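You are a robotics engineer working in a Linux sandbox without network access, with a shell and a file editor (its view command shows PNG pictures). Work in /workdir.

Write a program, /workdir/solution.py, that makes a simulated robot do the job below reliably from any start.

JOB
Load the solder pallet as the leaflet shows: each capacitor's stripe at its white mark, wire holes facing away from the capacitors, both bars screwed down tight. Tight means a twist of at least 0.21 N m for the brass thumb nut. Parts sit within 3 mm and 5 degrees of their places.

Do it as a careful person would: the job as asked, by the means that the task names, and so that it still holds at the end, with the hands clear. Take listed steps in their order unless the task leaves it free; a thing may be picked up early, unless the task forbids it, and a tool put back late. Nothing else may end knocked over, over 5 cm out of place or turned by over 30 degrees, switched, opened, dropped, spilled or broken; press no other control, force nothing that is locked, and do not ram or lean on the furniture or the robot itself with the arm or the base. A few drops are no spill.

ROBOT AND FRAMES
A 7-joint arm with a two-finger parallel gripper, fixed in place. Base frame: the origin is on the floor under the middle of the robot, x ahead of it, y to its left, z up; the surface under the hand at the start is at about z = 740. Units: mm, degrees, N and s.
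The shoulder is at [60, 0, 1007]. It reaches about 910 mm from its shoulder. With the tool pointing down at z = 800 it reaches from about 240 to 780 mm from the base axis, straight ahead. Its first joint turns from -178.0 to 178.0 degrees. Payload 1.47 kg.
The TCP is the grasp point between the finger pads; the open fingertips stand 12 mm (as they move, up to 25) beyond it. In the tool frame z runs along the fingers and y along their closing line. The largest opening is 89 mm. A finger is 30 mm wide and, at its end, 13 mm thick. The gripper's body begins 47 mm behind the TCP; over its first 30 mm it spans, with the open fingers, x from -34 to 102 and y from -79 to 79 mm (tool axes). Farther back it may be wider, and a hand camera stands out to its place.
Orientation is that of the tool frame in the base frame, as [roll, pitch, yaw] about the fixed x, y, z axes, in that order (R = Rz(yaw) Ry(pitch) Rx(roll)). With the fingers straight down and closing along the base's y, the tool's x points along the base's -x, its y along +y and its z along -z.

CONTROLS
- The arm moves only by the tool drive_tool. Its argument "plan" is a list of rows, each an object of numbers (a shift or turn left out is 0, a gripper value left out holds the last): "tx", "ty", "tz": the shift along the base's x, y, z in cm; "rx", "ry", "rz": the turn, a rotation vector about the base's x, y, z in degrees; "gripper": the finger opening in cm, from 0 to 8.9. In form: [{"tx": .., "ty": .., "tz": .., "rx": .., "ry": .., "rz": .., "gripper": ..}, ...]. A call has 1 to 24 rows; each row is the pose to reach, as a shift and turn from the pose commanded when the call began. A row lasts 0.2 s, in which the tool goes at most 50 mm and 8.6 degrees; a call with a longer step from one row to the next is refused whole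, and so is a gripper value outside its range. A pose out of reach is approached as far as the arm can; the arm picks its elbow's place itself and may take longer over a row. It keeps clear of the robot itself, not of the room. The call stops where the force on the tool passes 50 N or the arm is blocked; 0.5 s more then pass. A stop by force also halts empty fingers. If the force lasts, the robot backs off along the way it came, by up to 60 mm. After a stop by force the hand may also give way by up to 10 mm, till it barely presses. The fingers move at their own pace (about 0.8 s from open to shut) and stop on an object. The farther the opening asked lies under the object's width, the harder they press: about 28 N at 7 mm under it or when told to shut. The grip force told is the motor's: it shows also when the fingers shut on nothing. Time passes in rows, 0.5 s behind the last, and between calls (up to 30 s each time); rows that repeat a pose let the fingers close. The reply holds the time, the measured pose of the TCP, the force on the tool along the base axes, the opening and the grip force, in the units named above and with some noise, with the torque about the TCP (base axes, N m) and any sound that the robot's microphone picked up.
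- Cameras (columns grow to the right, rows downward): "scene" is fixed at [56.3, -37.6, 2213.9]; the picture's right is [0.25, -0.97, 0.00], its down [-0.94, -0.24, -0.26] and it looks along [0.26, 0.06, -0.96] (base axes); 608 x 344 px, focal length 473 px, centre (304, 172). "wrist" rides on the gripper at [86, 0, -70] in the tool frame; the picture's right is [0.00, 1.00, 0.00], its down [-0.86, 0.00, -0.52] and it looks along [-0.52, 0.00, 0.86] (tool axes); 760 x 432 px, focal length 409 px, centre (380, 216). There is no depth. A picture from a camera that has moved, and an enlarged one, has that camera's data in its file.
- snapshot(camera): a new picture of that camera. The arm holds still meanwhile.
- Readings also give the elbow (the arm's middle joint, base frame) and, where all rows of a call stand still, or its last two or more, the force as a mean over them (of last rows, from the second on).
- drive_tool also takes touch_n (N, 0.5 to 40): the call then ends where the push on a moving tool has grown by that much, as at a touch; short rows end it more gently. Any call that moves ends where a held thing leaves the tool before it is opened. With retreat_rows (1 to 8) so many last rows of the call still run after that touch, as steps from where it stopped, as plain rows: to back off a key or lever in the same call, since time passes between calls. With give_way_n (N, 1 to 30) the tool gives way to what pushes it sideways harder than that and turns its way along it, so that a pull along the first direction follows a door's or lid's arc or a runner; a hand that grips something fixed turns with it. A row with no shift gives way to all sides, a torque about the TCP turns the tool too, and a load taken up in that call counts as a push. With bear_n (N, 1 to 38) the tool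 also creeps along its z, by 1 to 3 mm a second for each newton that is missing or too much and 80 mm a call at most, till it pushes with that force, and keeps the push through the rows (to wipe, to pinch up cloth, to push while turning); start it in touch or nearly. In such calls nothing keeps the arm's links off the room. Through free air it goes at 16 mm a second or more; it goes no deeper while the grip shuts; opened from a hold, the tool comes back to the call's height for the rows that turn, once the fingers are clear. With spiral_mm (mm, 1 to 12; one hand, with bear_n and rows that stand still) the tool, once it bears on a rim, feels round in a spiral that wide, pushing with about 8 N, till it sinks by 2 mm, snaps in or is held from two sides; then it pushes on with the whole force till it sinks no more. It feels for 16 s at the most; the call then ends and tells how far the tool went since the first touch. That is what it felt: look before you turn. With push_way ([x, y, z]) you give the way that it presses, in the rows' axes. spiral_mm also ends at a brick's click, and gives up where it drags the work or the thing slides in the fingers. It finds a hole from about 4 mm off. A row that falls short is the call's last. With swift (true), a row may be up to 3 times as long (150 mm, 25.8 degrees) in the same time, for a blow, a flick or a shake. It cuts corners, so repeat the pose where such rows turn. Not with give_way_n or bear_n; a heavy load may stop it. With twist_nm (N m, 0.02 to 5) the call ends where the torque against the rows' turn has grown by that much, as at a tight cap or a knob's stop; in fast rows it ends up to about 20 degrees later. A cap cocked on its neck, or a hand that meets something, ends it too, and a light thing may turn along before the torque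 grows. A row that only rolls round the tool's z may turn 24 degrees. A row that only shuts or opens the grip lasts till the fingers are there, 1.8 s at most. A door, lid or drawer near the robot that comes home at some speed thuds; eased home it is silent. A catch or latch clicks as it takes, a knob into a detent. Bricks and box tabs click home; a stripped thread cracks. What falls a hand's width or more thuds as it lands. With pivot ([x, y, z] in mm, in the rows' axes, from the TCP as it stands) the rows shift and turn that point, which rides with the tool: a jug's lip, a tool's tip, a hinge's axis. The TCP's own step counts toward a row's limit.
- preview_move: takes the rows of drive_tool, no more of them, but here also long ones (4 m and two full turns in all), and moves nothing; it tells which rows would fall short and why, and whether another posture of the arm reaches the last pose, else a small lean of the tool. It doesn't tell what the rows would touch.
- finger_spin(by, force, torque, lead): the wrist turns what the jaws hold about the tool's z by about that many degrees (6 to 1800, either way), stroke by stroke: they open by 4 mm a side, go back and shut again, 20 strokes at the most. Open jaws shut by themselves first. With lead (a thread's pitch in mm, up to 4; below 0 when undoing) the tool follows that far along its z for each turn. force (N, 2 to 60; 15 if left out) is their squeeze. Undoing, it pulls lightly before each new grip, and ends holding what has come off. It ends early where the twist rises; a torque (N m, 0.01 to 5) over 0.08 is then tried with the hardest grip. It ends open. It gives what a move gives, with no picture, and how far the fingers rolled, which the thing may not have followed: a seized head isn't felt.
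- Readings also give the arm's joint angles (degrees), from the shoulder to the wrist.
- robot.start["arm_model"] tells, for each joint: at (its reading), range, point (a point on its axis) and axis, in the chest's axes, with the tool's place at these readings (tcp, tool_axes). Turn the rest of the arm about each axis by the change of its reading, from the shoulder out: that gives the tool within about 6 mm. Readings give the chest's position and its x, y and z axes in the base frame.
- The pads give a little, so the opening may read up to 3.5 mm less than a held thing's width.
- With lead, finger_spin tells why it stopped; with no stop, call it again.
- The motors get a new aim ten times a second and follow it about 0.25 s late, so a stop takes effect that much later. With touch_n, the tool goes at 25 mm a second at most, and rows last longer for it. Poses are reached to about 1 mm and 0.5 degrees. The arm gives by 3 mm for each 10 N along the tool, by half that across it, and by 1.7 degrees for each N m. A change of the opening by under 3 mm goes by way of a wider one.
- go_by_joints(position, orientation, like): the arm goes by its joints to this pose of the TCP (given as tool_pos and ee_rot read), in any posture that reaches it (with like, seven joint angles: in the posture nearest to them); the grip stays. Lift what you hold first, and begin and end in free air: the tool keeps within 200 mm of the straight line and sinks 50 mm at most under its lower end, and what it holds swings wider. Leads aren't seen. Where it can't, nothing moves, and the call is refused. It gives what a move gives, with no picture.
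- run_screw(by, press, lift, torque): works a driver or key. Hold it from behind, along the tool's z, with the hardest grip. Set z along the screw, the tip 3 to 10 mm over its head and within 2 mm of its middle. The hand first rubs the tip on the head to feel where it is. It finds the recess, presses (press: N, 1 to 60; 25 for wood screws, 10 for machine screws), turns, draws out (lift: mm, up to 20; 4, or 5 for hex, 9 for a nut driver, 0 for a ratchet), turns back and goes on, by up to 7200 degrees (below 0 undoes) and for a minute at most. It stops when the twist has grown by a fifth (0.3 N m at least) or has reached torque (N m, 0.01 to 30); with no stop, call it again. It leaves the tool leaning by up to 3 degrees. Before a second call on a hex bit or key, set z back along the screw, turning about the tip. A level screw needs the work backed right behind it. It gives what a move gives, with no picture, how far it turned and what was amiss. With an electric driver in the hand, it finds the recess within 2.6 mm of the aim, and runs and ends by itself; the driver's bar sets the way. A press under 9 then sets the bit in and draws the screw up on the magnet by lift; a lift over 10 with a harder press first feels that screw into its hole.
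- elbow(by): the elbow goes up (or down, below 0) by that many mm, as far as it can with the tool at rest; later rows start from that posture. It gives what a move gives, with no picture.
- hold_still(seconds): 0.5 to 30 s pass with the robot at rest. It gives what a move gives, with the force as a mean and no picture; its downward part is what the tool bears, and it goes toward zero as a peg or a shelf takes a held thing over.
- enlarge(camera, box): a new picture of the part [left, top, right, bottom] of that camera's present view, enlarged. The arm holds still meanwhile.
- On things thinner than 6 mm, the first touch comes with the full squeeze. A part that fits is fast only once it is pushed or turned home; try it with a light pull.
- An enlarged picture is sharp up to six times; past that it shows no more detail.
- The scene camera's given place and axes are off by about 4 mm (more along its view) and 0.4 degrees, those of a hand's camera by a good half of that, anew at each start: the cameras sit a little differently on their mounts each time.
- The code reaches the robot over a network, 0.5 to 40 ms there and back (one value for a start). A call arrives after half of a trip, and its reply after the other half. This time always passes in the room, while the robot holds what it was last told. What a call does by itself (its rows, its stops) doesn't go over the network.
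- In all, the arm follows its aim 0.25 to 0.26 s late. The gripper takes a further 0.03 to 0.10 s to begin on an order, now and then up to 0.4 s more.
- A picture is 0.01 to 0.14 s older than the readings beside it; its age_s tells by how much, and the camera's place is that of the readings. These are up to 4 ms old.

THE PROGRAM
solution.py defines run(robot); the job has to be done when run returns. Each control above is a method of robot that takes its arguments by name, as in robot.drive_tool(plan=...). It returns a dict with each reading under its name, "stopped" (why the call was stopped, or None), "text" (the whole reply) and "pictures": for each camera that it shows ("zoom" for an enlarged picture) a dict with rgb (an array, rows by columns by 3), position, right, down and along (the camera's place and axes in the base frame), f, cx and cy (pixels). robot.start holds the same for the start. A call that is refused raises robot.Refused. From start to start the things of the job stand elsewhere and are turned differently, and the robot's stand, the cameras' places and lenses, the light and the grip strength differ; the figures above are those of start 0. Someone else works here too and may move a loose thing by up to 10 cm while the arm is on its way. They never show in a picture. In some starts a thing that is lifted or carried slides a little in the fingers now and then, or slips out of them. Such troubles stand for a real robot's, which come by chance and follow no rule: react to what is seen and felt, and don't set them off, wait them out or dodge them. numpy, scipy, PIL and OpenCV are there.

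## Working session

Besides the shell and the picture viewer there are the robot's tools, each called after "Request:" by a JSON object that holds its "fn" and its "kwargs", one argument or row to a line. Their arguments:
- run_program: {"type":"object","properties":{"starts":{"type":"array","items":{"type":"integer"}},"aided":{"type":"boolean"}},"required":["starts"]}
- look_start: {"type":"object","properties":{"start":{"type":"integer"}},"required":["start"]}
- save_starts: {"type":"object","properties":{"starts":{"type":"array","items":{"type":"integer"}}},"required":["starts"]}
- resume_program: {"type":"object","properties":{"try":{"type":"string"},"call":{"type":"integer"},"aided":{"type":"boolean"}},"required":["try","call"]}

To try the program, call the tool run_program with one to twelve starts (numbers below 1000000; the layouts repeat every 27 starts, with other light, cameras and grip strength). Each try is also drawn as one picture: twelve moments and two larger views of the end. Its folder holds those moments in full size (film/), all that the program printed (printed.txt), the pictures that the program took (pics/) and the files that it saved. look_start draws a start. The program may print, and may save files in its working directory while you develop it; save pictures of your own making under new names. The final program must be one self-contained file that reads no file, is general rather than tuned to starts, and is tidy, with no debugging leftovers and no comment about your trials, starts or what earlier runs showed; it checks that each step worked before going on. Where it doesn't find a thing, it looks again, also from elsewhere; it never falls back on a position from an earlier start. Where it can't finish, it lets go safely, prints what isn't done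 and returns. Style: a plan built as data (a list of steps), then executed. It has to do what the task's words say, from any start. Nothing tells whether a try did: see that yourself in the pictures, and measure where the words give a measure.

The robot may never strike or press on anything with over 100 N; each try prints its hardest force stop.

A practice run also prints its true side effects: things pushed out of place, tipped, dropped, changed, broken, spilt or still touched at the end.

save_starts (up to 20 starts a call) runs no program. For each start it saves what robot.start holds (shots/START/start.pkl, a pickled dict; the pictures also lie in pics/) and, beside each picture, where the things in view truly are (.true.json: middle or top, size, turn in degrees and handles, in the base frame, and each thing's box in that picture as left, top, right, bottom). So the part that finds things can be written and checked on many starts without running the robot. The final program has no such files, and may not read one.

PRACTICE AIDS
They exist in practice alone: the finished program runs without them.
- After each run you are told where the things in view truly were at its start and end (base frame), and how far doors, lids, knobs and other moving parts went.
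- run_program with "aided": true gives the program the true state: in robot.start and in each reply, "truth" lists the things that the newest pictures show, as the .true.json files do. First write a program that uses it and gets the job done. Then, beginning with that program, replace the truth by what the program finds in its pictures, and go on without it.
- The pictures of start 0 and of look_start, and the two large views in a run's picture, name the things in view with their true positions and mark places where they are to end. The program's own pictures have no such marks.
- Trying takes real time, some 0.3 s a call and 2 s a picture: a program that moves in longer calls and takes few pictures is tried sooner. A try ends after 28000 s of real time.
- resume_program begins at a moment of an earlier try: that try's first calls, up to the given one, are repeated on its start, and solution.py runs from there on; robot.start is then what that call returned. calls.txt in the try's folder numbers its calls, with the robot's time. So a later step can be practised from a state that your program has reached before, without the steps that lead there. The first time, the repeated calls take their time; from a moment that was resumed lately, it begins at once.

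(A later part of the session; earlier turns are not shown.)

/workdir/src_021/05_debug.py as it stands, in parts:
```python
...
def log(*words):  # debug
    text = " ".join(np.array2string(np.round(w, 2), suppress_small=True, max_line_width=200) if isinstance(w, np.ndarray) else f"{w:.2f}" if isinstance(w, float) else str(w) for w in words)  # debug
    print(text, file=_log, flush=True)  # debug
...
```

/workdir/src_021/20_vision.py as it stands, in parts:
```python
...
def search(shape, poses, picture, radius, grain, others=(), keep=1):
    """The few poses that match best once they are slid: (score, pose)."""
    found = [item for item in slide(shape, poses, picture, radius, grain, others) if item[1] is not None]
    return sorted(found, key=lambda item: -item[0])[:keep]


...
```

View /workdir/runs/025_start61/film.png

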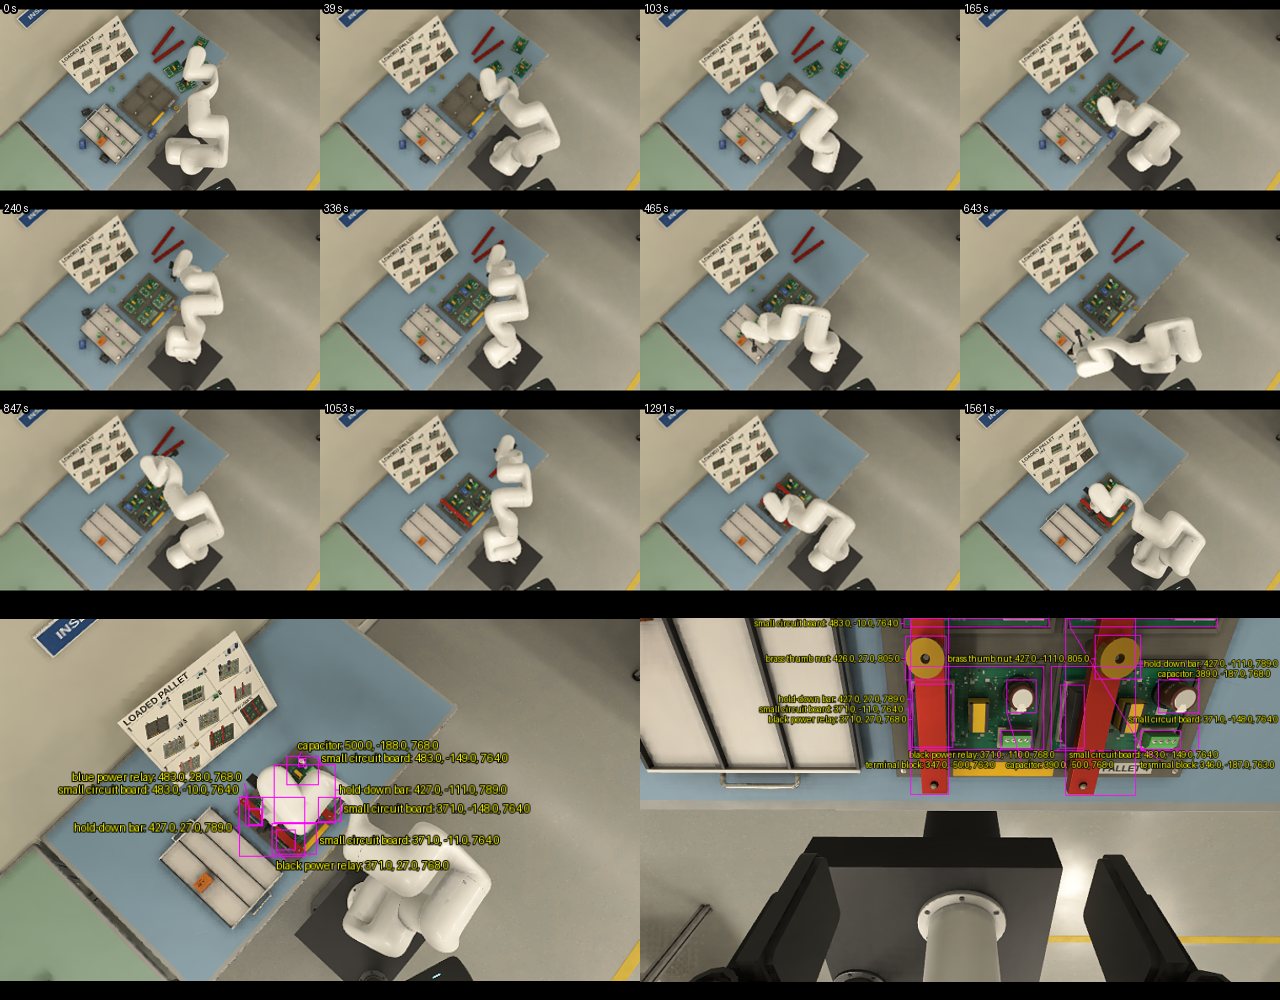

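```bash
cd /workdir && for s in 61 91 103 109 113 114 115 116 119 120 121 123; do echo "== $s"; grep -E "finger_spin|twist_nm|^  nut" runs/025_start$s/log.txt | python -c "
import sys,re
for l in sys.stdin:
    if 'finger_spin' in l:
        m=re.search(r'#(\d+).*?\'by\': ([\d.]+), \'force\': (\d+)',l); r=re.search(r'fingers rolled: (\S+?);',l); t=re.search(r'torque: \[(.*?)\]',l)
        print(' spin',m[1],'by %.0f'%float(m[2]),'F',m[3],'rolled',r and r[1],'STOP' if 'torque asked' in l else '',end=';')
    elif 'twist_nm' in l: print(' stroke','STOP' if 'stopped' in l else 'free',end=';')
    else: print(l.rstrip())
"; done
```

```text
== 61
 spin 675 by 1080 F 15 rolled 1060.0 ; spin 676 by 1080 F 15 rolled 890.0 ; spin 677 by 426 F 15 rolled 426.0 ; stroke STOP; stroke STOP; stroke STOP; stroke STOP; spin 694 by 120 F 60 rolled 120.0 ;  nut 0.93 [0.25 0.06 0.72]
 spin 727 by 1080 F 15 rolled 1050.0 ; spin 728 by 1080 F 15 rolled 900.0 ; spin 729 by 426 F 15 rolled 234.0 STOP;  nut 0.95 [0.28 0.2  0.86]
== 91
 spin 618 by 1080 F 15 rolled 1050.0 ; spin 619 by 1080 F 15 rolled 900.0 ; spin 620 by 426 F 15 rolled 426.0 ; stroke STOP; stroke STOP; stroke STOP; stroke STOP; spin 637 by 120 F 60 rolled 120.0 ;  nut 0.95 [-0.08  0.1   0.74]
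 spin 698 by 1080 F 15 rolled 1050.0 ; spin 699 by 1080 F 15 rolled 900.0 ; spin 700 by 426 F 15 rolled 426.0 ; stroke STOP; stroke free; stroke STOP; stroke STOP; spin 717 by 120 F 60 rolled 120.0 ;  nut 0.95 [-0.09  0.1   0.74]
== 103
 spin 816 by 1080 F 15 rolled 1050.0 ; spin 817 by 1080 F 15 rolled 910.0 ; spin 818 by 416 F 15 rolled 416.0 ; stroke STOP; stroke STOP; stroke STOP; stroke STOP; spin 836 by 120 F 60 rolled 1.0 STOP;  nut 0.94 [-0.16  0.24  0.46]
 spin 871 by 1080 F 15 rolled 1060.0 ; spin 872 by 1080 F 15 rolled 900.0 ; spin 873 by 416 F 15 rolled 208.0 STOP;  nut 0.94 [-0.14  0.17  0.57]
== 109
 spin 655 by 1080 F 15 rolled 1060.0 ; spin 656 by 1080 F 15 rolled 900.0 ; spin 657 by 416 F 15 rolled 416.0 ; stroke STOP; stroke STOP; stroke STOP; stroke STOP; spin 675 by 120 F 60 rolled 1.0 STOP;  nut 0.92 [0.07 0.19 0.94]
 spin 707 by 1080 F 15 rolled 1080.0 ; spin 708 by 1080 F 15 rolled 890.0 ; spin 709 by 406 F 15 rolled 208.0 STOP;  nut 0.92 [-0.12  0.15  0.76]
== 113
 spin 563 by 1080 F 15 rolled 1050.0 ; spin 564 by 1080 F 15 rolled 900.0 ; spin 565 by 426 F 15 rolled 233.0 STOP;  nut 0.93 [-0.04  0.11  0.56]
 spin 614 by 1080 F 15 rolled 1050.0 ; spin 615 by 1080 F 15 rolled 900.0 ; spin 616 by 426 F 15 rolled 218.0 STOP;  nut 0.94 [-0.08  0.02  0.54]
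== 114
 spin 614 by 1080 F 15 rolled 1050.0 ; spin 615 by 1080 F 15 rolled 900.0 ; spin 616 by 426 F 15 rolled 233.0 STOP;  nut 0.89 [-0.45  0.    1.43]
 spin 644 by 1080 F 15 rolled 1050.0 ; spin 645 by 1080 F 15 rolled 900.0 ; spin 646 by 426 F 15 rolled 286.0 STOP;  nut 0.89 [-0.16 -0.05  0.98]
== 115
 spin 609 by 1080 F 15 rolled 1060.0 ; spin 610 by 1080 F 15 rolled 900.0 ; spin 611 by 416 F 15 rolled 224.0 STOP;  nut 0.93 [-0.11 -0.32  0.87]
 spin 645 by 1080 F 15 rolled 1050.0 ; spin 646 by 1080 F 15 rolled 900.0 ; spin 647 by 426 F 15 rolled 234.0 STOP;  nut 0.93 [-0.08 -0.17  0.78]
== 116
 spin 529 by 1080 F 15 rolled 1050.0 ; spin 530 by 1080 F 15 rolled 910.0 ; spin 531 by 416 F 15 rolled 347.0 ; spin 532 by 69 F 15 rolled 69.0 ; stroke STOP; stroke STOP; stroke STOP; stroke STOP; spin 549 by 120 F 60 rolled 1.0 STOP;  nut 0.93 [-0.15 -0.23  0.75]
 spin 579 by 1080 F 15 rolled 1060.0 ; spin 580 by 1080 F 15 rolled 900.0 ; spin 581 by 416 F 15 rolled 233.0 STOP;  nut 0.94 [-0.19 -0.31  0.55]
== 119
 spin 508 by 1080 F 15 rolled 1060.0 ; spin 509 by 1080 F 15 rolled 890.0 ; spin 510 by 426 F 15 rolled 233.0 STOP;  nut 0.91 [0.06 0.07 0.47]
 spin 541 by 1080 F 15 rolled 1060.0 ; spin 542 by 1080 F 15 rolled 890.0 ; spin 543 by 426 F 15 rolled 234.0 STOP;  nut 0.93 [-0.05  0.05  0.83]
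== 120
 spin 632 by 1080 F 15 rolled 1050.0 ; spin 633 by 1080 F 15 rolled 900.0 ; spin 634 by 426 F 15 rolled 336.0 STOP;  nut 0.96 [0.09 0.14 0.64]
 spin 665 by 1080 F 15 rolled 1050.0 ; spin 666 by 1080 F 15 rolled 900.0 ; spin 667 by 426 F 15 rolled 426.0 ; stroke STOP; stroke STOP; stroke STOP; stroke STOP; spin 684 by 120 F 60 rolled 120.0 ;  nut 0.92 [ 0.24 -0.17  0.62]
== 121
 spin 575 by 1080 F 15 rolled 1050.0 ; spin 576 by 1080 F 15 rolled 900.0 ; spin 577 by 426 F 15 rolled 234.0 STOP;  nut 0.92 [-0.25  0.06  0.61]
 spin 658 by 1080 F 15 rolled 1050.0 ; spin 659 by 1080 F 15 rolled 910.0 ; spin 660 by 416 F 15 rolled 234.0 STOP;  nut 0.93 [-0.11  0.04  0.71]
== 123
 spin 721 by 1080 F 15 rolled 1060.0 ; spin 722 by 1080 F 15 rolled 900.0 ; spin 723 by 416 F 15 rolled 416.0 ; stroke STOP; stroke free; stroke STOP; stroke STOP; spin 740 by 120 F 60 rolled 120.0 ;  nut 0.94 [0.21 0.12 0.42]
 spin 771 by 1080 F 15 rolled 1060.0 ; spin 772 by 1080 F 15 rolled 900.0 ; spin 773 by 416 F 15 rolled 416.0 ; stroke STOP; stroke free; stroke STOP; stroke STOP; spin 791 by 120 F 60 rolled 120.0 ;  nut 0.94 [ 0.24 -0.04  0.54]
```

```bash
cd /workdir && export OMP_NUM_THREADS=1 OPENBLAS_NUM_THREADS=1; S="61 91 103 109 113 114 115 116 119 120 121 123"; (timeout 550 python t29.py 025 relay $S > /tmp/a1.txt 2>&1; timeout 200 python t29.py 025 nut $S > /tmp/a4.txt 2>&1) & (timeout 300 python t29.py 025 terminal $S > /tmp/a2.txt 2>&1; timeout 250 python t29.py 025 capacitor $S > /tmp/a3.txt 2>&1); wait; tail -n 30 /tmp/a[1-4].txt
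```

```text
==> /tmp/a1.txt <==
relay 177 [[0.48 0.71 0.82 0.88 0.91 0.94 0.99]
 [0.58 0.61 0.62 0.64 0.66 0.75 0.79]]

==> /tmp/a2.txt <==
109 556 check the parts terminal block old 0.85 new [0.85, 0.77, 0.75, 0.38] (445.1 0.4 752.6 | -90.8 lean 0.0) 
114 425 put a terminal  terminal block old 0.78 new [0.78, 0.69, 0.69, 0.35] (458.6 13.0 752.6 | -90.2 lean 0.0) 
114 471 put a terminal  terminal block old 0.77 new [0.77, 0.7, 0.7, 0.33] (345.2 151.0 752.6 | -90.5 lean 0.0) 
114 527 check the parts terminal block old 0.78 new [0.78, 0.68, 0.67, 0.32] (458.7 13.0 752.6 | -90.4 lean 0.0) 
114 531 check the parts terminal block old 0.77 new [0.78, 0.69, 0.54, 0.25] (346.9 12.3 752.6 | -90.3 lean 0.0) 
120 462 put a terminal  terminal block old 0.91 new [0.6, 0.53, 0.32, 0.28] (633.6 161.4 779.8 | -82.1 lean 0.0) FLIP
123 427 put a terminal  terminal block old 0.63 new [0.66, 0.6, 0.59, 0.46] (421.6 277.9 740.0 | -1.2 lean 0.0) 
123 606 check the parts terminal block old 0.84 new [0.84, 0.75, 0.74, 0.37] (445.3 150.5 752.6 | -90.8 lean 0.0) 
terminal 205 [[0.6  0.79 0.85 0.86 0.88 0.9  0.91]
 [0.47 0.62 0.64 0.66 0.78 0.85 0.91]]

==> /tmp/a3.txt <==
103 370 put a capacitor capacitor old 0.55 new [0.21, 0.11] (538.9 255.6 782.0 | -0.0 lean 0.0) 
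capacitor 201 [[0.21 0.57 0.65 0.7  0.74 0.79 0.82]
 [0.   0.23 0.32 0.37 0.4  0.46 0.53]]

==> /tmp/a4.txt <==
91 685 put a thumb nut thumb nut old 0.43 new [0.43, 0.25] (426.7 89.2 801.6 | 120.1 lean 0.0) 
114 577 put a thumb nut thumb nut old 0.38 new [0.38, 0.17] (649.5 49.7 740.0 | 0.0 lean 0.0) 
nut 51 [[0.38 0.63 0.82 0.85 0.87 0.88 0.9 ]
 [0.29 0.36 0.41 0.42 0.45 0.48 0.57]]
```

```bash
cd /workdir && cat src/42_scout.py src/35_grasp.py
```

```text
# ---------------------------------------------------------------- finding things

PLAIN_STRIPE = 0.2  # of its contrast
LOOKOUTS = [SHOULDER + carry(turn("z", angle), (radius, 0, 0))
            for radius, angles in ((300, (-75, -25, 25, 75)), (620, (-60, -30, 0, 30, 60))) for angle in angles]


class Scout(Pilot):
    """Finds and measures things with the wrist camera."""

    def find_pallet(self):
        for x, y, heading in ((440, 0, 0), (480, 150, 90), (480, -150, -90), (480, -400, -90), (600, 0, 0), (480, 400, 90)):
            picture = self.view((x, y, TABLE_Z), 480, heading, True)
            picture.grey = np.percentile(picture.rgb.mean(2), 35) * np.array([1.07, 1.02, 0.91])
            for yaws in (range(-99, -80, 3), range(0, 360, 4)):
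                _, pose = self.scene.find_fixture(PALLET, [picture], yaws)
                if pose is not None:
                    spots, colours = picture.spots_of(PALLET, pose)
                    grey = picture.colours_at(picture.project(spots[colours == "grey"]))
                    picture.grey = np.median(grey, 0) if len(grey) else picture.grey
                    log("pallet", brief(pose), score_of(PALLET, pose, [picture]), picture.grey)  # debug
                    if score_of(PALLET, pose, [picture]) > SURE:
                        self.eye.grey = picture.grey
                        self.scene.add_fixture(PALLET, pose)
                        return
        raise Trouble("the pallet is nowhere to be seen")

    def overview(self):
        """Pictures from straight above, along the whole width of the workplace."""
        pallet, side = self.scene.fixtures[PALLET], np.sign(self.arm.tool[1, 3]) or 1
        return [self.view(pallet[:3, 3] + [50, side * y, 0], 420, side * heading, True)
                for y, heading in ((420, 90), (210, 90), (0, 90), (0, -90), (-210, -90), (-420, -90))]

    def calibrate_eye(self, pictures):
        """Measures the camera's mount on the pallet, from these pictures and four close ones."""
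        pallet = self.scene.fixtures[PALLET]
        pockets = sorted((carry(pallet, (x, y, PLATE)) for x, y in POCKETS), key=lambda point: bearing(point - pallet[:3, 3]),
                         reverse=bool(self.arm.tool[1, 3] > pallet[1, 3]))
        pictures = pictures + [self.view(point, 225, bearing(point - pallet[:3, 3])) for point in pockets]
        self.eye.align(pictures)
        showing = [picture for picture in map(self.eye.corrected, pictures) if len(picture.edges_of(PALLET, pallet)[0]) > 250]
        mount, pallet, misses = calibrate(PALLET, pallet, showing)
        log("mount", self.eye.offset, mount[:3, 3], turn_between(np.eye(4), mount), brief(pallet), np.array(misses))  # debug
        if np.median(misses) > 1:
            raise Trouble("the pictures of the pallet disagree")
        self.eye.mount = mount
        self.scene.add_fixture(PALLET, pallet)

    def find_furniture(self, pictures):
        for shape, yaws in product((TRAY, LEAFLET), (range(-102, -77, 6), range(0, 360, 6))):
            if shape not in self.scene.fixtures:
                score, pose = self.scene.find_fixture(shape, pictures, yaws)
                log("fixture", shape is TRAY, score, brief(pose) if pose is not None else "")  # debug
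                if score > 0.35:
                    self.scene.add_fixture(shape, pose)

    def survey(self):
        """Finds the tray, the leaflet and the parts."""
        pictures = self.overview()
        self.calibrate_eye(pictures)
        pictures, pallet = [self.eye.corrected(picture) for picture in pictures], self.scene.fixtures[PALLET][:3, 3]
        self.find_furniture(pictures)
        if len(self.scene.fixtures) < 3:
            pictures += [self.view(pallet + [170, y, 0], 480, 0, True) for y in (150, -150)]
            self.find_furniture(pictures)
        self.scene.update(pictures)
        log("FOUND", [(kind.name, [round(thing.score, 2) for thing in self.scene.of_kind(kind)]) for kind in KINDS])  # debug
        for kind in KINDS:
            self.seek(kind, kind.count * (kind is not SPARE_RELAYS), pallet + [250, 0, 0])

    def look_around(self, point):
        """Brings the scene up to date round a point, from two sides; gives the pictures."""
        point = at_radius(np.array([*point[:2], TABLE_Z]), np.clip(radius_of(point), 300, 660))
        pictures = []
        for sign in (-1, 1):
            tools = [self.eye.pose_to_see(point, 330, bearing(outward(point)) + sign * side, True) for side in (60, 90, 120, 30)]
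            pictures.append(self.look_from(min(tools, key=strain)))
        for shape in (PALLET, TRAY):
            if shape in self.scene.fixtures:
                self.scene.follow(shape, pictures)
        self.scene.update(pictures)
        return pictures

    def seek(self, kind, count, near):
        """Looks further and further from a point, till so many parts of a kind are accounted for."""
        for point in [near, *sorted(LOOKOUTS, key=lambda point: norm((point - near)[:2]))]:
            if len(self.scene.of_kind(kind)) >= count:
                return
            log("  seek", kind.name, count, point)  # debug
            with suppress(Trouble):
                pictures = self.look_around(point)
                if len(self.scene.of_kind(kind)) < count:
                    self.scene.detect(kind, pictures, FAINT)
            for thing in self.scene.of_kind(kind):
                if thing.score < LIKELY and not thing.studied:
                    with suppress(Trouble):
                        self.hover_over(thing)
                        self.examine(thing)

    def hover_over(self, thing, *tools):
        """Goes to where a part can be seen well: to one of the tool poses, if that is in reach."""
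        for tool in (*tools, *self.eye.viewpoints(thing.middle, 190)):
            if in_reach(tool, 5):
                self.travel(tool, 60, keep_clear=True)
                return
        raise Trouble(f"the {thing.kind.name} is out of reach")

    def examine(self, thing):
        """Measures a part under the hand; if it is not as expected, from more sides."""
        kind, shape, scene = thing.kind, thing.kind.shape, self.scene
        pictures = [self.eye.look_closely(carry(thing.pose, shape.vertices), 14)]
        (score, pose), *rivals = scene.confirm(thing, pictures)
        others = scene.bodies(thing.middle, thing)
        free = refine(shape, pose, pictures, (2, 2, 2, 5, 5, 3), reach=1.5, others=others)
        gain = score_of(shape, free, pictures, others) - score
        log("  examine", kind.name, score, brief(pose), "free", gain, brief(free), "rival", best_of(rivals)[0])  # debug
        askew = gain > 0.05 and (norm(turn_between(pose, free)) > 3 or abs(free[2, 3] - pose[2, 3]) > 2.5)
        doubtful = score < SURE or askew or best_of(rivals)[0] > 0.92 * score or (lean_of(pose) > 3 and not thing.studied)
        if doubtful and (colour_agreement(shape, pose, pictures, others) > 0.15 or edge_agreement(shape, pose, pictures, others) > FIRM):
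            pictures = self.from_three_sides(thing, pictures)
            score, pose = scene.study(thing, pictures)
        if score < (FAINT if edge_agreement(shape, pose, pictures, others) > 0.68 else LIKELY):
            scene.things.remove(thing)
            scene.mirages.append((kind, thing.middle))
            raise Trouble(f"the {kind.name} is not where it was seen")
        if kind is CAPACITORS and lean_of(pose) < 3:
            if stripe_in(pictures[0], pose)[0] < PLAIN_STRIPE:
                pictures = self.from_three_sides(thing, pictures)
            contrast, pose = best_of(stripe_in(picture, pose) for picture in pictures)
            log("  stripe", contrast, brief(pose))  # debug
            if contrast < PLAIN_STRIPE / 2:
                raise Trouble("the capacitor's stripe is not to be seen")
        elif not kind.period and lean_of(pose) >= 3:
            pose = pose @ turn("z", bearing(pose[2, :2]) - 90)
        thing.pose, thing.score = pose, score

    def from_three_sides(self, thing, pictures):
        """Adds close pictures of a part from other sides to these."""
        for tool in self.eye.viewpoints(thing.middle, 190):
            sight = unit((tool @ self.eye.on_tool)[:3, 3] - thing.middle)
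            if len(pictures) < 3 and all(sight @ unit(picture.eye - thing.middle) < 0.8 for picture in pictures):
                self.travel(tool, 89, keep_clear=True)
                pictures = pictures + [self.eye.look_closely(carry(thing.pose, thing.kind.shape.vertices), 28)]
        return pictures


# ---------------------------------------------------------------- choosing how to take hold

SPARE_OPENING, HEADROOM, MOST_LEAN = 8.0, 1.2, 61.0
DETOUR, AWKWARD = 5.0, 17.0  # the cost of setting a part down on the way; a cost at which a second detour pays
MARGINS = ((0, 9.0), (1.5, 4.0), (3, 1.5), (5, 0.5), (8, 0.0))  # free room round the hand, and its cost

# Families of grasps: the hand's slants in the pads' plane and its tilts across it, the fingertips' depths and offsets.
PLAIN = ((0,), (0,), (2, 0, -2.5, -5), (0, -5, 5))
SLANTED = (range(-180, 180, 10), (0,), (2, 0, -2.5, -5), range(-10, 11, 5))
MAKESHIFT = (range(-180, 180, 15), (0, -6, 6, -10, 10), (2, 0, -2, -4.5, -7, -10), range(-20, 21, 4))

Grasp = namedtuple("Grasp", "tool entry width cost")  # the tool in the part's frame: holding it, and before shutting
Move = namedtuple("Move", "cost grasp goal")


@lru_cache(64)
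def hand_points(width, gap):
    """Points on the hand (tool frame), opened to gap and as long as when it has shut on width."""
    tip, points = fingertip(width), [patch(34, 0, 136, 158, -47, 16, 18)]
    for side in (-1, 1):
        points.append(patch(0, side * (gap / 2 + 6.8), 30.5, 13.6, tip, 8, 4))
        points += [patch(0, side * (gap / 2 + 6.8), 30.5, 13.6, tip - back, 2, 3) for back in range(6, 42, 6)]
        points += [patch(0, side * (gap / 2 + 13.6), 15, 0, tip - back, 3, 1) for back in range(8, 42, 8)]
        points.append(patch(0, side * (gap / 2 + 25), 36, 26, tip - 42, 6, 5))
    points += [patch(32, 0, 165, 158, z, 2, 6) for z in (-77, -120)]
    points += [circle(0, 0, 62, z, 10) for z in (-160, -210, -260)]
    return np.vstack(points)


def is_plain(tool):
    """Whether the tool points straight down, well within the arm's reach."""
    return lean_of(tool) > 175 and 260 < radius_of(tool[:3, 3]) < 680


def grasps_of(thing, slants, tilts, depths, asides):
    """The ways to hold a part as it lies, in which both pads get a bite on it."""
    kind, grasps, up = thing.kind, [], thing.pose[2, :3]
    for rank, (angle, width) in enumerate(kind.grips):
        closing = shift(z=width / 2) @ turn("x", 90) if angle is None else shift(*kind.middle) @ turn("z", angle - 90)
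        face = carry(closing @ turn("x", 90), patch(0, 0, 40, 40, 0, 81, 81))
        face = face[np.all([kind.shape.contains(face + side * (width / 2 - 0.5) * closing[:3, 1]) for side in (-1, 1)], 0)]
        for flip, slant, tilt in product((0, 180), slants, tilts):
            frame = closing @ turn("y", slant) @ turn("x", 180) @ turn("z", flip)
            tilted = turned_about(frame, frame[:3, 3], tilt * unit(np.cross(frame[:3, 1], up)))
            if 180 - lean_of(thing.pose @ tilted) > MOST_LEAN:
                continue
            x, _, z = carry(inverse(frame), face).T
            for depth, aside in product(depths, asides):
                bite = np.minimum(depth - z - width / 2 * abs(np.radians(tilt)), 15 - abs(x - aside)).max()
                cost = (0.5 * (2 - depth) + 0.25 * abs(aside) + 0.4 * abs(tilt) + max(0, 6 - bite)
                        + (0.3 * rank if kind.period else 0) + 2 * (angle is None))
                if bite >= 3:
                    offset = shift(aside, 0, depth - fingertip(width))
                    grasps.append(Grasp(frame @ offset, tilted @ offset, width, cost))
    return grasps


class Room:
    """How much room the hand has among the things, judged by a map of heights."""

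    def __init__(self, heights):
        self.heights = heights
        self.grown = [cv2.dilate(heights, cv2.getStructuringElement(cv2.MORPH_ELLIPSE, (int(2 * margin) | 1,) * 2)) + HEADROOM
                      for margin, _ in MARGINS]

    def crowding(self, poses, points):
        """For each pose, the cost of the room that is left round the points; infinite where they touch."""
        placed = np.einsum("nij,kj->nki", poses[:, :3, :3], points) + poses[:, None, :3, 3]
        costs, left = np.full(len(poses), np.inf), np.arange(len(poses))
        for grown, (_, cost) in zip(self.grown, MARGINS):
            left = left[(placed[left, :, 2] > heights_at(grown, placed[left])).all(1)]
            costs[left] = cost
        return costs

    def costs(self, tools, widths):
        """What it costs to open or shut the fingers at each tool pose, by lean, the arm's strain and room."""
        tools, widths = np.reshape(tools, (-1, 4, 4)), np.array(widths)
        lean = np.degrees(np.arccos(np.clip(-tools[:, 2, 2], -1, 1)))
        costs = np.where(lean < MOST_LEAN, (lean / 25) ** 2 + np.maximum(strain(tools), strain(shift(z=40) @ tools)), np.inf)
        for width in set(widths):
            some = np.flatnonzero((widths == width) & np.isfinite(costs))
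            for chunk in np.array_split(some, len(some) // 500 + 1):
                costs[chunk] += self.crowding(tools[chunk], hand_points(width, width + SPARE_OPENING))
        return costs


def free_spots(scene, room, kind):
    """Bare places on the table, well between things that stand on it, for a part to be set down: (spot, cost)."""
    fences = ConvexHull(np.array(scene.footing)).equations
    radius = float(np.linalg.norm((kind.shape.vertices - kind.shape.middle)[:, :2], axis=1).max())
    spots = patch(500, 0, 600, 1200, TABLE_Z, 61, 121)
    bare = heights_at(cv2.distanceTransform((room.heights < TABLE_Z + 0.5).astype(np.uint8), cv2.DIST_L2, 3), spots)
    inside = -(spots[:, :2] @ fences[:, :2].T + fences[:, 2]).max(1)
    out = np.linalg.norm((spots - SHOULDER)[:, :2], axis=1)
    costs = (np.interp(bare - radius, (-25, 10, 60), (3, 1, 0)) + np.interp(inside, (10, 50, 100, 160), (9, 3, 1, 0))
             + (abs(out - 480) / 170) ** 2)
    costs[(bare < min(radius, 50) + 6) | (inside < 10) | (out > 680) | (out < 260)] = np.inf
    chosen = []
    while len(chosen) < 5 and np.isfinite(costs.min()):
        chosen.append((spots[costs.argmin()], costs.min()))
        costs[np.linalg.norm(spots - chosen[-1][0], axis=1) < 70] = np.inf
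    return [(spot, cost - chosen[0][1]) for spot, cost in chosen]


def by_cost(moves, extra=0.0):
    return sorted((move._replace(cost=move.cost + extra) for move in moves), key=lambda move: move.cost)


def moves_to(goals, grasps, room):
    """Each grasp with each goal that leaves the hand room, the best first."""
    moves, tools = [], np.reshape([grasp.tool for grasp in grasps], (-1, 4, 4))
    for goal, extra in goals:
        costs = room.costs(goal @ tools, [grasp.width for grasp in grasps])
        moves += [Move(grasp.cost + cost + extra, grasp, goal) for grasp, cost in zip(grasps, costs) if np.isfinite(cost)]
    return by_cost(moves)


def moves_to_table(scene, room, kind, rests, grasps):
    """Moves that leave a part on a free spot, lying in one of these ways, its top rather away from the robot."""
    spots, moves = free_spots(scene, room, kind), []
    for rest in rests:
        lying, promising = resting(kind.shape, rest, 0, np.zeros(3)), []
        for grasp in grasps:
            tool = lying @ grasp.tool
            lean = 180 - lean_of(tool)
            if lean < MOST_LEAN and carry(tool, hand_points(grasp.width, grasp.width + SPARE_OPENING))[:, 2].min() > HEADROOM:
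                promising.append(Move(grasp.cost + (lean / 25) ** 2, grasp, lying))
        goals = [(resting(kind.shape, rest, yaw, spot), cost) for spot, cost in spots for yaw in range(0, 360, 30)]
        goals = [(goal, extra + 4 * max(0, -goal[:3, 2] @ outward(goal[:3, 3]))) for goal, extra in goals
                 if room.crowding(shift(z=2) @ goal[None], kind.shape.points[::2])[0] <= 0.5]
        moves += moves_to(goals, [move.grasp for move in by_cost(promising)[:160]], room)
    return by_cost(moves)


def tipping_into(kind, rests):
    """Tilted poses from which a part drops into one of these rests by itself."""
    tilts = product("y", (-52, 52)) if kind is BARS else product("xy", (-15, 15))
    return [turn(axis, angle) @ rest for axis, angle in tilts for rest in rests]


def moves_for(scene, thing, seats, tool):
    """Ways to move a part, in falling order of worth: to its seat, upright onto the table, or at least free."""
    kind, seats, heights = thing.kind, [(seat, 0) for seat in seats], scene.heights(without=thing)
    paint_heights(heights, kind.shape, thing.pose, up_to=kind.shape.deck)
    room = Room(heights)

    @lru_cache
    def possible(family):
        grasps = grasps_of(thing, *family)
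        tools = thing.pose @ np.reshape([grasp.entry for grasp in grasps], (-1, 4, 4))
        turning = np.arccos(((np.einsum("nij,ij->n", tools[:, :3, :3], tool[:3, :3]) - 1) / 2).clip(-1, 1))
        costs = room.costs(tools, [grasp.width for grasp in grasps]) + 0.3 * turning
        return [grasp._replace(cost=grasp.cost + cost) for grasp, cost in zip(grasps, costs) if np.isfinite(cost)]

    def via_table(rests, family, extra=0.0):
        return by_cost(moves_to_table(scene, room, kind, rests, possible(family)), extra)

    if lean_of(thing.pose) < 3:
        seating = moves_to(seats, grasps_of(thing, *PLAIN), room)
        if seating:
            direct, detour = moves_to(seats, possible(PLAIN), room), seating[0].cost + DETOUR
            yield from (move for move in direct if move.cost < detour + 1)
            yield from by_cost(direct + via_table([UPRIGHT], SLANTED, detour))
            yield from via_table([UPRIGHT], MAKESHIFT)
        return
    on_side = [rest @ turn("z", angle) for rest in kind.rests if abs(rest[2, 2]) < 0.5
               for angle in range(0, 360, 360 if kind.period else 90)]
    for family in (SLANTED, MAKESHIFT):
        raising = via_table([UPRIGHT], family)
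        yield from (move for move in raising if move.cost < AWKWARD - DETOUR)
        raising = by_cost(raising + via_table(tipping_into(kind, [UPRIGHT]), family, 3))
        yield from (move for move in raising if move.cost < AWKWARD)
        yield from by_cost(raising + via_table([] if thing.laid else on_side, family, AWKWARD - DETOUR))
    for rests, family in product((on_side, tipping_into(kind, on_side), [OVERTURNED]), (SLANTED, MAKESHIFT)):
        yield from via_table(rests, family)
```

```bash
cd /workdir && cat src/25_scene.py
```

```text
# ---------------------------------------------------------------- what lies where

SURE, LIKELY, FAINT = 0.45, 0.27, 0.14  # of a score
CLEAR, FIRM = 0.75, 0.52  # of the edges' agreement
MAP_CORNER, MAP_SIZE = np.array([50, -850]), (1100, 1700)


class Thing:
    def __init__(self, kind, pose, score):
        self.kind, self.pose, self.score = kind, pose, score
        self.seated = self.studied = self.laid = False  # laid: set down on its side on purpose
        self.failures, self.tried = 0, []  # the tool poses from which it was to be taken

    @property
    def middle(self):
        return carry(self.pose, self.kind.shape.middle)


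def paint_heights(heights, shape, pose, up_to=np.inf):
    """Raises a map of heights (1 mm cells) to the upper side of a thing, or of its lower solids."""
    for solid, planes in zip(shape.solids, shape.planes):
        if solid[:, 2].max() > up_to:
            continue
        cells = carry(pose, solid)[:, :2] - MAP_CORNER
        low, high = (np.clip(corner, 0, MAP_SIZE).astype(int) for corner in (cells.min(0), cells.max(0) + 2))
        x, y = np.mgrid[low[0]:high[0], low[1]:high[1]] + MAP_CORNER[:, None, None]
        top, bottom = np.full(x.shape, 2000.0), np.zeros(x.shape)
        for a, b, c, d in planes @ inverse(pose):
            level = (0.4 - d - a * x - b * y) / (c if abs(c) > 1e-6 else 1e-6)
            top, bottom = (np.minimum(top, level), bottom) if c >= -1e-6 else (top, np.maximum(bottom, level))
        region = heights[low[0]:high[0], low[1]:high[1]]
        np.maximum(region, np.where(top >= bottom, top - 0.4, 0), out=region, casting="unsafe")


def heights_at(heights, points):
    cells = np.rint(np.asarray(points)[..., :2] - MAP_CORNER).astype(int).clip(0, np.array(MAP_SIZE) - 1)
    return heights[cells[..., 0], cells[..., 1]]


def resting(shape, rest, yaw, point):
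    """The pose in which a thing lies in this way with its middle over a point of the floor."""
    pose = turn("z", yaw) @ rest
    return shift(*(point - [*carry(pose, shape.middle)[:2], carry(pose, shape.vertices)[:, 2].min()])) @ pose


def look_alikes(kind, pose):
    """A pose, and those in which the part would look nearly the same, on the same floor."""
    poses = [pose @ turned_about(np.eye(4), kind.shape.middle, turn_between(UPRIGHT, like)) for like in (UPRIGHT, *kind.likes)]
    lowest = [carry(other, kind.shape.vertices)[:, 2].min() for other in poses]
    return [shift(z=lowest[0] - low) @ other for other, low in zip(poses, lowest)]


def is_over(shape, pose, point):
    """Whether a point is over a fixture that stands at this pose."""
    return (abs(carry(inverse(pose), point)[:2]) < shape.vertices.max(0)[:2]).all()


def best_of(found):
    return max(found, key=lambda item: item[0], default=(0.0, None))


def fit_nearby(shape, pose, picture, others):
    """Fits a board or the pallet round its known pose, and more widely if that is not clear: (agreement, pose)."""
    def fitted(start):
        seen = refine(shape, start, [picture], (1.5, 1.5, 0, 0, 0, 0.7), reach=1.8, others=others)
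        return edge_agreement(shape, seen, [picture], others), seen

    fits = [fitted(pose)]
    if fits[0][0] < CLEAR:
        turns = [pose @ turn("z", angle) for angle in range(-3, 4)]
        fits += [fitted(fitted(start)[1]) for _, start in search(shape, turns, picture, 12, 0.8, others, keep=3)]
    return best_of(fits)


class Scene:
    """The fixtures and the parts as they were last seen."""

    def __init__(self):
        self.fixtures = {}
        self.things = []
        self.footing = []  # points that are known to lie over the table
        self.mirages = []  # kinds and places of what turned out to be nothing
        self.ground = np.full(MAP_SIZE, TABLE_Z, np.float32)

    def of_kind(self, kind):
        return [thing for thing in self.things if thing.kind is kind]

    def bodies(self, near=None, without=None):
        things = [thing for thing in self.things if thing is not without and (near is None or norm(thing.middle - near) < 190)]
        return [*self.fixtures.items(), *((thing.kind.shape, thing.pose) for thing in things)]

    def heights(self, without=None):
        heights = self.ground.copy()
        for shape, pose in self.bodies(without=without)[len(self.fixtures):]:
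            paint_heights(heights, shape, pose)
        return heights

    def add_fixture(self, shape, pose):
        self.fixtures[shape] = pose
        self.footing.extend(carry(pose, shape.points[::10])[:, :2])
        self.ground[:] = TABLE_Z
        for body in self.fixtures.items():
            paint_heights(self.ground, *body)

    def shift_fixture(self, shape, pose):
        """Notes a new pose of the pallet or the tray, and takes along what is on it."""
        old = self.fixtures[shape]
        for thing in self.things:
            if is_over(shape, old, thing.middle):
                thing.pose = pose @ inverse(old) @ thing.pose
        self.add_fixture(shape, pose)

    def find_fixture(self, shape, pictures, yaws):
        """The best fit of a large thing anywhere in the pictures: (score, pose)."""
        others, found, fits = [body for body in self.fixtures.items() if body[0] is not shape], [], []
        for picture in pictures:
            for column in (0.25, 0.5, 0.75):
                middle = picture.on_level(np.array(picture.rgb.shape[1::-1]) * [column, 0.45], TABLE_Z)
                poses = [shift(*middle) @ turn("z", yaw) for yaw in yaws]
                found += [(*item, picture) for item in search(shape, poses, picture, 150, 3.5, others)]
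        for _, pose, picture in sorted(found, key=lambda item: -item[0])[:8]:
            for radius, grain in ((50, 3), (12, 1.5)):
                poses = [pose @ turn("z", step * grain / 2) for step in range(-3, 4)]
                pose = best_of([(-9, pose), *search(shape, poses, picture, radius, grain, others)])[1]
            pose = refine(shape, pose, pictures, reach=4, others=others)
            taken = np.vstack([SHOULDER, *(carry(other, body.spots) for body, other in others)]) * [1, 1, 0]
            if not shape.hides(carry(inverse(pose), taken), np.array([0, 0, 1e5])).any():
                fits.append((score_of(shape, pose, pictures, others), pose))
        return best_of(fits)

    def floors_near(self, point, radius):
        """The heights of the larger level surfaces round a point."""
        levels = np.rint(heights_at(self.ground, point + patch(0, 0, 2 * radius, 2 * radius, 0, 9, 9)))
        floors = [float(level) for level in np.unique(levels) if (levels == level).mean() > 0.15 and level < TABLE_Z + 14]
        return [floor for floor in floors if not any(0 < other - floor < 3 for other in floors)] or [TABLE_Z]

    def fit(self, kind, rests, picture, pixel, radius, pictures, without=None):
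        """The best fit of a part that shows near a pixel and lies in one of these ways: (score, pose)."""
        shape, fits = kind.shape, []
        point = picture.on_level(pixel, TABLE_Z + 20)
        others = self.bodies(point, without)
        step = 280 / np.linalg.norm(shape.vertices - shape.middle, axis=1).max()
        for floor in self.floors_near(point, 18):
            spot = picture.on_level(pixel, floor + 1.4 * shape.middle[2]) * [1, 1, 0] + floor * UP
            for rest in rests:
                period = kind.period if abs(rest[2, 2]) > 0.5 else 360
                poses = [resting(shape, rest, yaw, spot) for yaw in np.arange(0, period or 1, step)]
                for _, pose in search(shape, poses, picture, radius, 1.3, others, keep=3):
                    pose = refine(shape, pose, pictures, reach=2.5, others=others)
                    afloat = abs(np.median(heights_at(self.ground, carry(pose, shape.points))) - floor) > 3
                    in_view = max(np.mean(picture.shows(carry(pose, shape.spots), others)) for picture in pictures)
                    fits.append((score_of(shape, pose, pictures, others) * (0.8 if afloat else 1) * min(1, in_view / 0.6), pose))
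        return best_of(fits)

    def identify(self, kind, picture, pixel, radius, pictures, without=None):
        """Fits a part upright, and failing that lying or leaning."""
        best = self.fit(kind, kind.rests[:1], picture, pixel, radius, pictures, without)
        if best[0] < SURE:
            score, pose = self.fit(kind, kind.rests[1:], picture, pixel, radius, pictures, without)
            best = best_of([best, (0.85 * score, pose)])
        return best

    def blobs(self, kind, pictures):
        """Patches of a kind's colour that belong to nothing known, the plainest first: (picture, pixel)."""
        found = []
        for picture in pictures:
            size = np.array(picture.rgb.shape[1::-1])
            sigma = 0.6 * kind.blob * picture.scale(picture.on_level(size / 2, TABLE_Z + 20))
            like = likeness(picture.rgb, kind.colour, picture.grey) * picture.clear_of(self.bodies())
            cell = int(sigma / 4) + 1
            like = cv2.blur(like, (cell, cell))[::cell, ::cell]
            heat = cv2.GaussianBlur(like, (0, 0), sigma / cell) - 0.8 * cv2.GaussianBlur(like, (0, 0), 2.5 * sigma / cell)
            for row, column in np.argwhere((heat >= cv2.dilate(heat, np.ones((11, 11)))) & (heat > 0.06)):
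                pixel = np.array([column, row]) * cell
                point = picture.on_level(pixel, TABLE_Z + 20)
                if point[0] > 130 and norm(point - SHOULDER) < 1000:
                    whole = picture.shows(point + circle(0, 0, kind.blob + 18, 0, 8)).mean()
                    found.append((heat[row, column] * whole ** 2, picture, pixel))
        return [item[1:] for item in sorted(found, key=lambda item: -item[0])]

    def add(self, thing):
        """Notes a part, unless a better known one fills that room already."""
        rivals = [other for other in self.things if norm(other.middle - thing.middle) < (40 if other.kind is thing.kind is BOARDS else 11)]
        if not any(other.seated or other.score >= thing.score for other in rivals):
            self.things = [other for other in self.things if other not in rivals] + [thing]
            if thing.score >= SURE:
                self.footing.extend(carry(thing.pose, thing.kind.shape.points[::10])[:, :2])

    def detect(self, kind, pictures, least=LIKELY, tries=8):
        """Adds the parts of a kind that the pictures show, till all are accounted for."""
        reach = 130 if kind is BARS else kind.blob + 4
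        for picture, pixel in self.blobs(kind, pictures):
            if tries == 0 or sum(thing.seated or thing.score >= SURE for thing in self.of_kind(kind)) >= kind.count:
                break
            point = picture.on_level(pixel, TABLE_Z + 20)
            mistaken = sum(other is kind and norm(place - point) < 20 for other, place in self.mirages) > 1
            known = kind is BOARDS and any(thing.score >= SURE and norm(thing.middle - point) < 65 for thing in self.of_kind(kind))
            if picture.clear_of(self.bodies())[pixel[1], pixel[0]] and not mistaken and not known:
                showing = [other for other in pictures if other is picture or other.shows(point[None])[0]]
                score, pose = self.identify(kind, picture, pixel, reach, showing)
                log("  blob", kind.name, point[:2].round(), score, brief(pose) if pose is not None else "")  # debug
                if score >= least:
                    self.add(Thing(kind, pose, score))
                tries -= score < SURE
        for thing in sorted(self.of_kind(kind), key=lambda thing: -thing.score - thing.seated)[kind.count:]:
            self.things.remove(thing)

    def update(self, pictures):
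        """Forgets the loose parts that are no longer where they were, and looks for all that are missing."""
        for thing in [thing for thing in self.things if not thing.seated]:
            shape, others = thing.kind.shape, self.bodies(thing.middle, thing)
            showing = [picture for picture in pictures if picture.shows(carry(thing.pose, shape.spots), others).mean() > 0.8]
            if showing:
                pose = refine(shape, thing.pose, showing, others=others)
                if score_of(shape, pose, showing, others) < max(0.7 * LIKELY, 0.5 * thing.score):
                    log("  gone", thing.kind.name, brief(thing.pose))  # debug
                    self.things.remove(thing)
        for kind in KINDS:
            if len(self.of_kind(kind)) < kind.count:
                self.detect(kind, pictures)

    def follow(self, shape, pictures):
        """Finds the pallet or the tray anew if it has been shifted."""
        old = self.fixtures[shape]
        loads = [thing for thing in self.things if is_over(shape, old, thing.middle)]

        def loads_at(pose):
            return [(thing.kind.shape, pose @ inverse(old) @ thing.pose) for thing in loads]

        def fitted(pose, reach):
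            pose = refine(shape, pose, showing, reach=reach, others=loads_at(pose))
            return edge_agreement(shape, pose, showing, loads_at(pose)), pose

        showing = [picture for picture in pictures if len(picture.edges_of(shape, old, loads_at(old))[0]) > 200]
        if not showing:
            return
        edges, pose = fitted(old, 2)
        log("  follow", shape is PALLET, edges, (pose - old)[:2, 3], turn_between(old, pose)[2])  # debug
        if edges < CLEAR:
            turns = [old @ turn("z", angle) for angle in np.arange(-15, 15.1, 1.5)]
            starts = [start for picture, radius in product(showing, (15, 110))
                      for _, start in search(shape, turns, picture, radius, 2, keep=2)]
            edges, pose = best_of([(edges, pose), *(fitted(fitted(start, 4)[1], 2) for start in starts)])
            log("  FOLLOW", edges, pose is not None and ((pose - old)[:2, 3], turn_between(old, pose)[2]))  # debug
        if edges >= FIRM and abs(carry(pose, shape.vertices) - carry(old, shape.vertices)).max() > 1.5:
            self.shift_fixture(shape, pose)

    def confirm(self, thing, pictures):
        """Fits a part closely round its known pose, and round each that looks like it: (score, pose), the best first."""
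        shape, others = thing.kind.shape, self.bodies(thing.middle, thing)

        def fitted(start):
            pose = refine(shape, refine(shape, start, pictures, others=others), pictures, reach=1.0, others=others)
            return score_of(shape, pose, pictures, others), pose

        def fit_round(pose):
            turns = [turned_about(pose, thing.middle, angle * UP) for angle in ((0, -4, 4, -9, 9) if thing.kind.period else (0,))]
            return best_of(map(fitted, [pose, *(found for _, found in search(shape, turns, pictures[0], 7, 0.7, others))]))

        return sorted(map(fit_round, look_alikes(thing.kind, thing.pose)), key=lambda item: -item[0])

    def fit_leaning(self, thing, pictures, fits):
        """Adds fits of a part that lies in any way at all: on what is under it, then round the best middle so far."""
        shape, heights, picture = thing.kind.shape, self.heights(thing), pictures[-1]
        others = self.bodies(thing.middle, thing)

        def laid(pose):
            for _ in range(3):
                points, middle = carry(pose, shape.points), carry(pose, shape.middle)
                level = middle[2] + (heights_at(heights, points) - points[:, 2]).clip(None, 15).max()
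                pose = shift(*picture.on_level(picture.project(middle), level) - middle) @ pose
            return pose

        def fitted(pose):
            for reach in (5, 2.5, 1.2):
                pose = refine(shape, pose, pictures, FREE, reach=reach, others=others)
            return score_of(shape, pose, pictures, others), pose

        turns = [turn("z", yaw) @ turn("x", lean) @ turn("z", roll) @ shift(*-shape.middle)
                 for lean in (range(10, 180, 20) if shape.points.max() < 50 else (4, 10, 20))
                 for yaw in np.linspace(0, 360, int(4 + 16 * np.sin(np.radians(lean))), endpoint=False)
                 for roll in np.arange(0, thing.kind.period or 1, 22.5)]
        starts = [laid(shift(*thing.middle) @ pose) for pose in turns]
        fits += [fitted(laid(pose)) for _, pose in search(shape, starts, picture, 18, 1.5, others, keep=10)]
        if best_of(fits)[0] < 0.6:
            starts = shift(*carry(best_of(fits)[1], shape.middle)) @ np.array(turns)
            votes = np.sum([[score for score, _ in slide(shape, starts, view, 3, 1.2, others)] for view in pictures], 0)
            fits += map(fitted, starts[np.argsort(-votes)[:14]])

    def study(self, thing, pictures):
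        """Tries every way in which a part may lie, on pictures from several sides: (score, pose)."""
        kind, pixel, others = thing.kind, pictures[-1].project(thing.middle), self.bodies(thing.middle, thing)
        best = best_of([*self.confirm(thing, pictures), self.fit(kind, kind.rests, pictures[-1], pixel, 18, pictures, thing)])
        free = refine(kind.shape, best[1], pictures, FREE, reach=3, others=others)
        fits = [(score_of(kind.shape, free, pictures, others), free)]
        if best[0] < 0.6:
            self.fit_leaning(thing, pictures, fits)
        for pose in look_alikes(kind, best_of(fits)[1])[1:]:
            pose = refine(kind.shape, pose, pictures, FREE, others=others)
            fits.append((score_of(kind.shape, pose, pictures, others), pose))
        score, pose = best_of(fits)
        log("  study", kind.name, best[0], brief(best[1]), "free", score, brief(pose))  # debug
        thing.studied = True
        return best_of([best, (score - 0.05, pose)])
```

```bash
cd /workdir && cat > t34.py <<'EOF'
# drops: where lost and where found
import sys,glob,re,numpy as np
for run in sys.argv[1:]:
  for d in sorted(glob.glob(f'runs/{run}_start*')):
    try: L=open(d+'/log.txt').read().splitlines()
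    except Exception: continue
    step=''
    for i,l in enumerate(L):
        if l.startswith('STEP'): step=l[11:].split(' on ')[0]
        if l.startswith('   #') and 'left the tool' in l:
            p=re.search(r'\((\S+) (\S+) (\S+) \| (\S+) lean (\S+)\)',l); p=np.array([float(x) for x in p.groups()])
            f=None
            for m in L[i+1:i+120]:
                if m.startswith('STEP'): break
                if m.startswith('  blob '+step):
                    q=re.search(r'\] (\S+) \((\S+) (\S+) (\S+) \| (\S+) lean (\S+)\)',m)
                    if q and float(q[1])>.25: f=np.array([float(x) for x in q.groups()]); break
            print(d[5:].replace('_start','/'),l.split()[0],step[:12].ljust(12),p[:3].round(),'lean',round(180-p[4]) if p[4]>90 else round(p[4]),'->',None if f is None else (f[1:4].round(),'lean',round(f[5]),'d',round(np.hypot(*(f[1:3]-p[:2])))))
EOF
python t34.py 020 021 025 | sort -k3,3 | sed 's/array//g'
```

```text
020/89 #683 bar          [ 574. -360.  822.] lean 50 -> (([ 699., -384.,  740.]), 'lean', 0, 'd', 128)
020/94 #528 bar          [ 457. -427.  830.] lean 30 -> (([ 591., -407.,  740.]), 'lean', 0, 'd', 135)
021/112 #576 bar          [ 591. -244.  835.] lean 0 -> (([ 630., -336.,  740.]), 'lean', 0, 'd', 100)
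025/123 #617 bar          [595.   8. 851.] lean 0 -> (([ 619., -107.,  740.]), 'lean', 0, 'd', 118)
020/91 #310 black relay  [373.  87. 863.] lean 0 -> (([ 358., -170.,  740.]), 'lean', 0, 'd', 258)
021/130 #274 black relay  [473. 352. 858.] lean 0 -> (([496., 534., 740.]), 'lean', 0, 'd', 184)
025/109 #204 black relay  [495. 113. 859.] lean 0 -> (([518., 148., 740.]), 'lean', 0, 'd', 42)
025/123 #233 black relay  [762. 366. 894.] lean 28 -> (([780., 393., 740.]), 'lean', 0, 'd', 32)
025/123 #274 black relay  [497.  -4. 861.] lean 0 -> (([517., -83., 740.]), 'lean', 0, 'd', 81)
025/91 #232 black relay  [459.  13. 860.] lean 0 -> (([ 533., -123.,  740.]), 'lean', 0, 'd', 154)
025/91 #269 black relay  [539. 523. 858.] lean 9 -> (([522., 575., 740.]), 'lean', 0, 'd', 55)
020/91 #196 blue relay   [418. 245. 861.] lean 0 -> (([335., 340., 752.]), 'lean', 0, 'd', 126)
020/94 #119 blue relay   [695.  72. 861.] lean 0 -> (([729.,  84., 740.]), 'lean', 0, 'd', 36)
021/111 #155 blue relay   [ 507. -168.  858.] lean 13 -> (([ 505., -122.,  740.]), 'lean', 0, 'd', 46)
025/103 #151 blue relay   [736. 282. 863.] lean 19 -> (([764., 343., 740.]), 'lean', 0, 'd', 67)
025/121 #138 blue relay   [406. 322. 861.] lean 0 -> (([361., 349., 740.]), 'lean', 0, 'd', 53)
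025/121 #206 blue relay   [ 498. -256.  861.] lean 0 -> (([ 490., -294.,  740.]), 'lean', 0, 'd', 39)
025/91 #151 blue relay   [599. 132. 862.] lean 0 -> (([628., 252., 740.]), 'lean', 0, 'd', 124)
020/86 #106 board        [ 516. -184.  861.] lean 0 -> (([ 476., -248.,  740.]), 'lean', 0, 'd', 76)
020/86 #140 board        [ 431. -344.  860.] lean 0 -> (([ 421., -359.,  740.]), 'lean', 0, 'd', 17)
020/86 #156 board        [ 442. -324.  862.] lean 0 -> (([ 421., -357.,  740.]), 'lean', 0, 'd', 39)
020/86 #199 board        [ 451. -178.  860.] lean 0 -> (([ 472., -304.,  740.]), 'lean', 0, 'd', 127)
020/86 #60 board        [ 532. -150.  853.] lean 1 -> (([ 477., -218.,  751.]), 'lean', 0, 'd', 87)
020/90 #97 board        [ 440. -332.  835.] lean 0 -> (([ 432., -398.,  740.]), 'lean', 0, 'd', 66)
020/91 #55 board        [486.  51. 806.] lean 0 -> (([488.,  58., 751.]), 'lean', 0, 'd', 8)
021/104 #109 board        [ 429. -299.  864.] lean 0 -> (([ 447., -387.,  740.]), 'lean', 0, 'd', 90)
021/130 #38 board        [ 550. -220.  859.] lean 0 -> (([ 544., -271.,  740.]), 'lean', 0, 'd', 51)
025/103 #34 board        [584.  38. 811.] lean 0 -> (([578.,  -0., 751.]), 'lean', 0, 'd', 38)
025/119 #62 board        [ 485. -104.  804.] lean 0 -> (([482., -98., 751.]), 'lean', 0, 'd', 6)
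025/120 #79 board        [ 459. -160.  861.] lean 0 -> (([ 479., -282.,  740.]), 'lean', 0, 'd', 123)
025/91 #34 board        [451. -40. 863.] lean 0 -> (([ 447., -125.,  740.]), 'lean', 0, 'd', 85)
025/91 #90 board        [371. 186. 806.] lean 0 -> (([375., 182., 751.]), 'lean', 0, 'd', 5)
020/94 #267 capacitor    [559. 112. 834.] lean 0 -> (([560., 210., 752.]), 'lean', 0, 'd', 98)
021/111 #310 capacitor    [517. 187. 864.] lean 8 -> (([497., 230., 751.]), 'lean', 90, 'd', 47)
021/130 #469 capacitor    [ 477. -282.  815.] lean 60 -> None
025/103 #339 capacitor    [562.  97. 861.] lean 0 -> (([539., 257., 782.]), 'lean', 0, 'd', 162)
025/109 #389 capacitor    [ 527. -316.  790.] lean 19 -> (([ 523., -323.,  751.]), 'lean', 90, 'd', 8)
025/115 #319 capacitor    [471. 157. 860.] lean 0 -> (([500., 215., 752.]), 'lean', 0, 'd', 65)
020/89 #393 terminal blo [606. 178. 859.] lean 0 -> (([615., 315., 752.]), 'lean', 0, 'd', 137)
020/89 #461 terminal blo [ 466. -260.  856.] lean 26 -> (([ 495., -309.,  740.]), 'lean', 0, 'd', 57)
020/89 #485 terminal blo [ 480. -273.  826.] lean 6 -> (([ 514., -330.,  740.]), 'lean', 0, 'd', 66)
021/61 #453 terminal blo [507. 273. 858.] lean 0 -> (([539., 268., 752.]), 'lean', 0, 'd', 32)
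025/103 #587 terminal blo [450. 173. 858.] lean 0 -> (([451., 132., 747.]), 'lean', 90, 'd', 41)
025/120 #430 terminal blo [581. 217. 855.] lean 0 -> (([634., 166., 760.]), 'lean', 0, 'd', 73)
025/61 #399 terminal blo [354.  90. 828.] lean 0 -> (([388., 129., 765.]), 'lean', 90, 'd', 52)
025/61 #500 terminal blo [ 387. -252.  830.] lean 0 -> (([ 418., -302.,  753.]), 'lean', 90, 'd', 58)
020/91 #751 the parts    [ 427. -119.  829.] lean 0 -> None
021/61 #1304 the parts be [ 401. -340.  823.] lean 0 -> None
021/61 #2203 the parts be [ 399. -340.  828.] lean 0 -> None
021/61 #632 thumb nut    [575. -98. 857.] lean 0 -> (([644., -96., 740.]), 'lean', 0, 'd', 69)
025/121 #546 thumb nut    [ 635. -134.  855.] lean 0 -> (([ 650., -131.,  754.]), 'lean', 90, 'd', 15)
```

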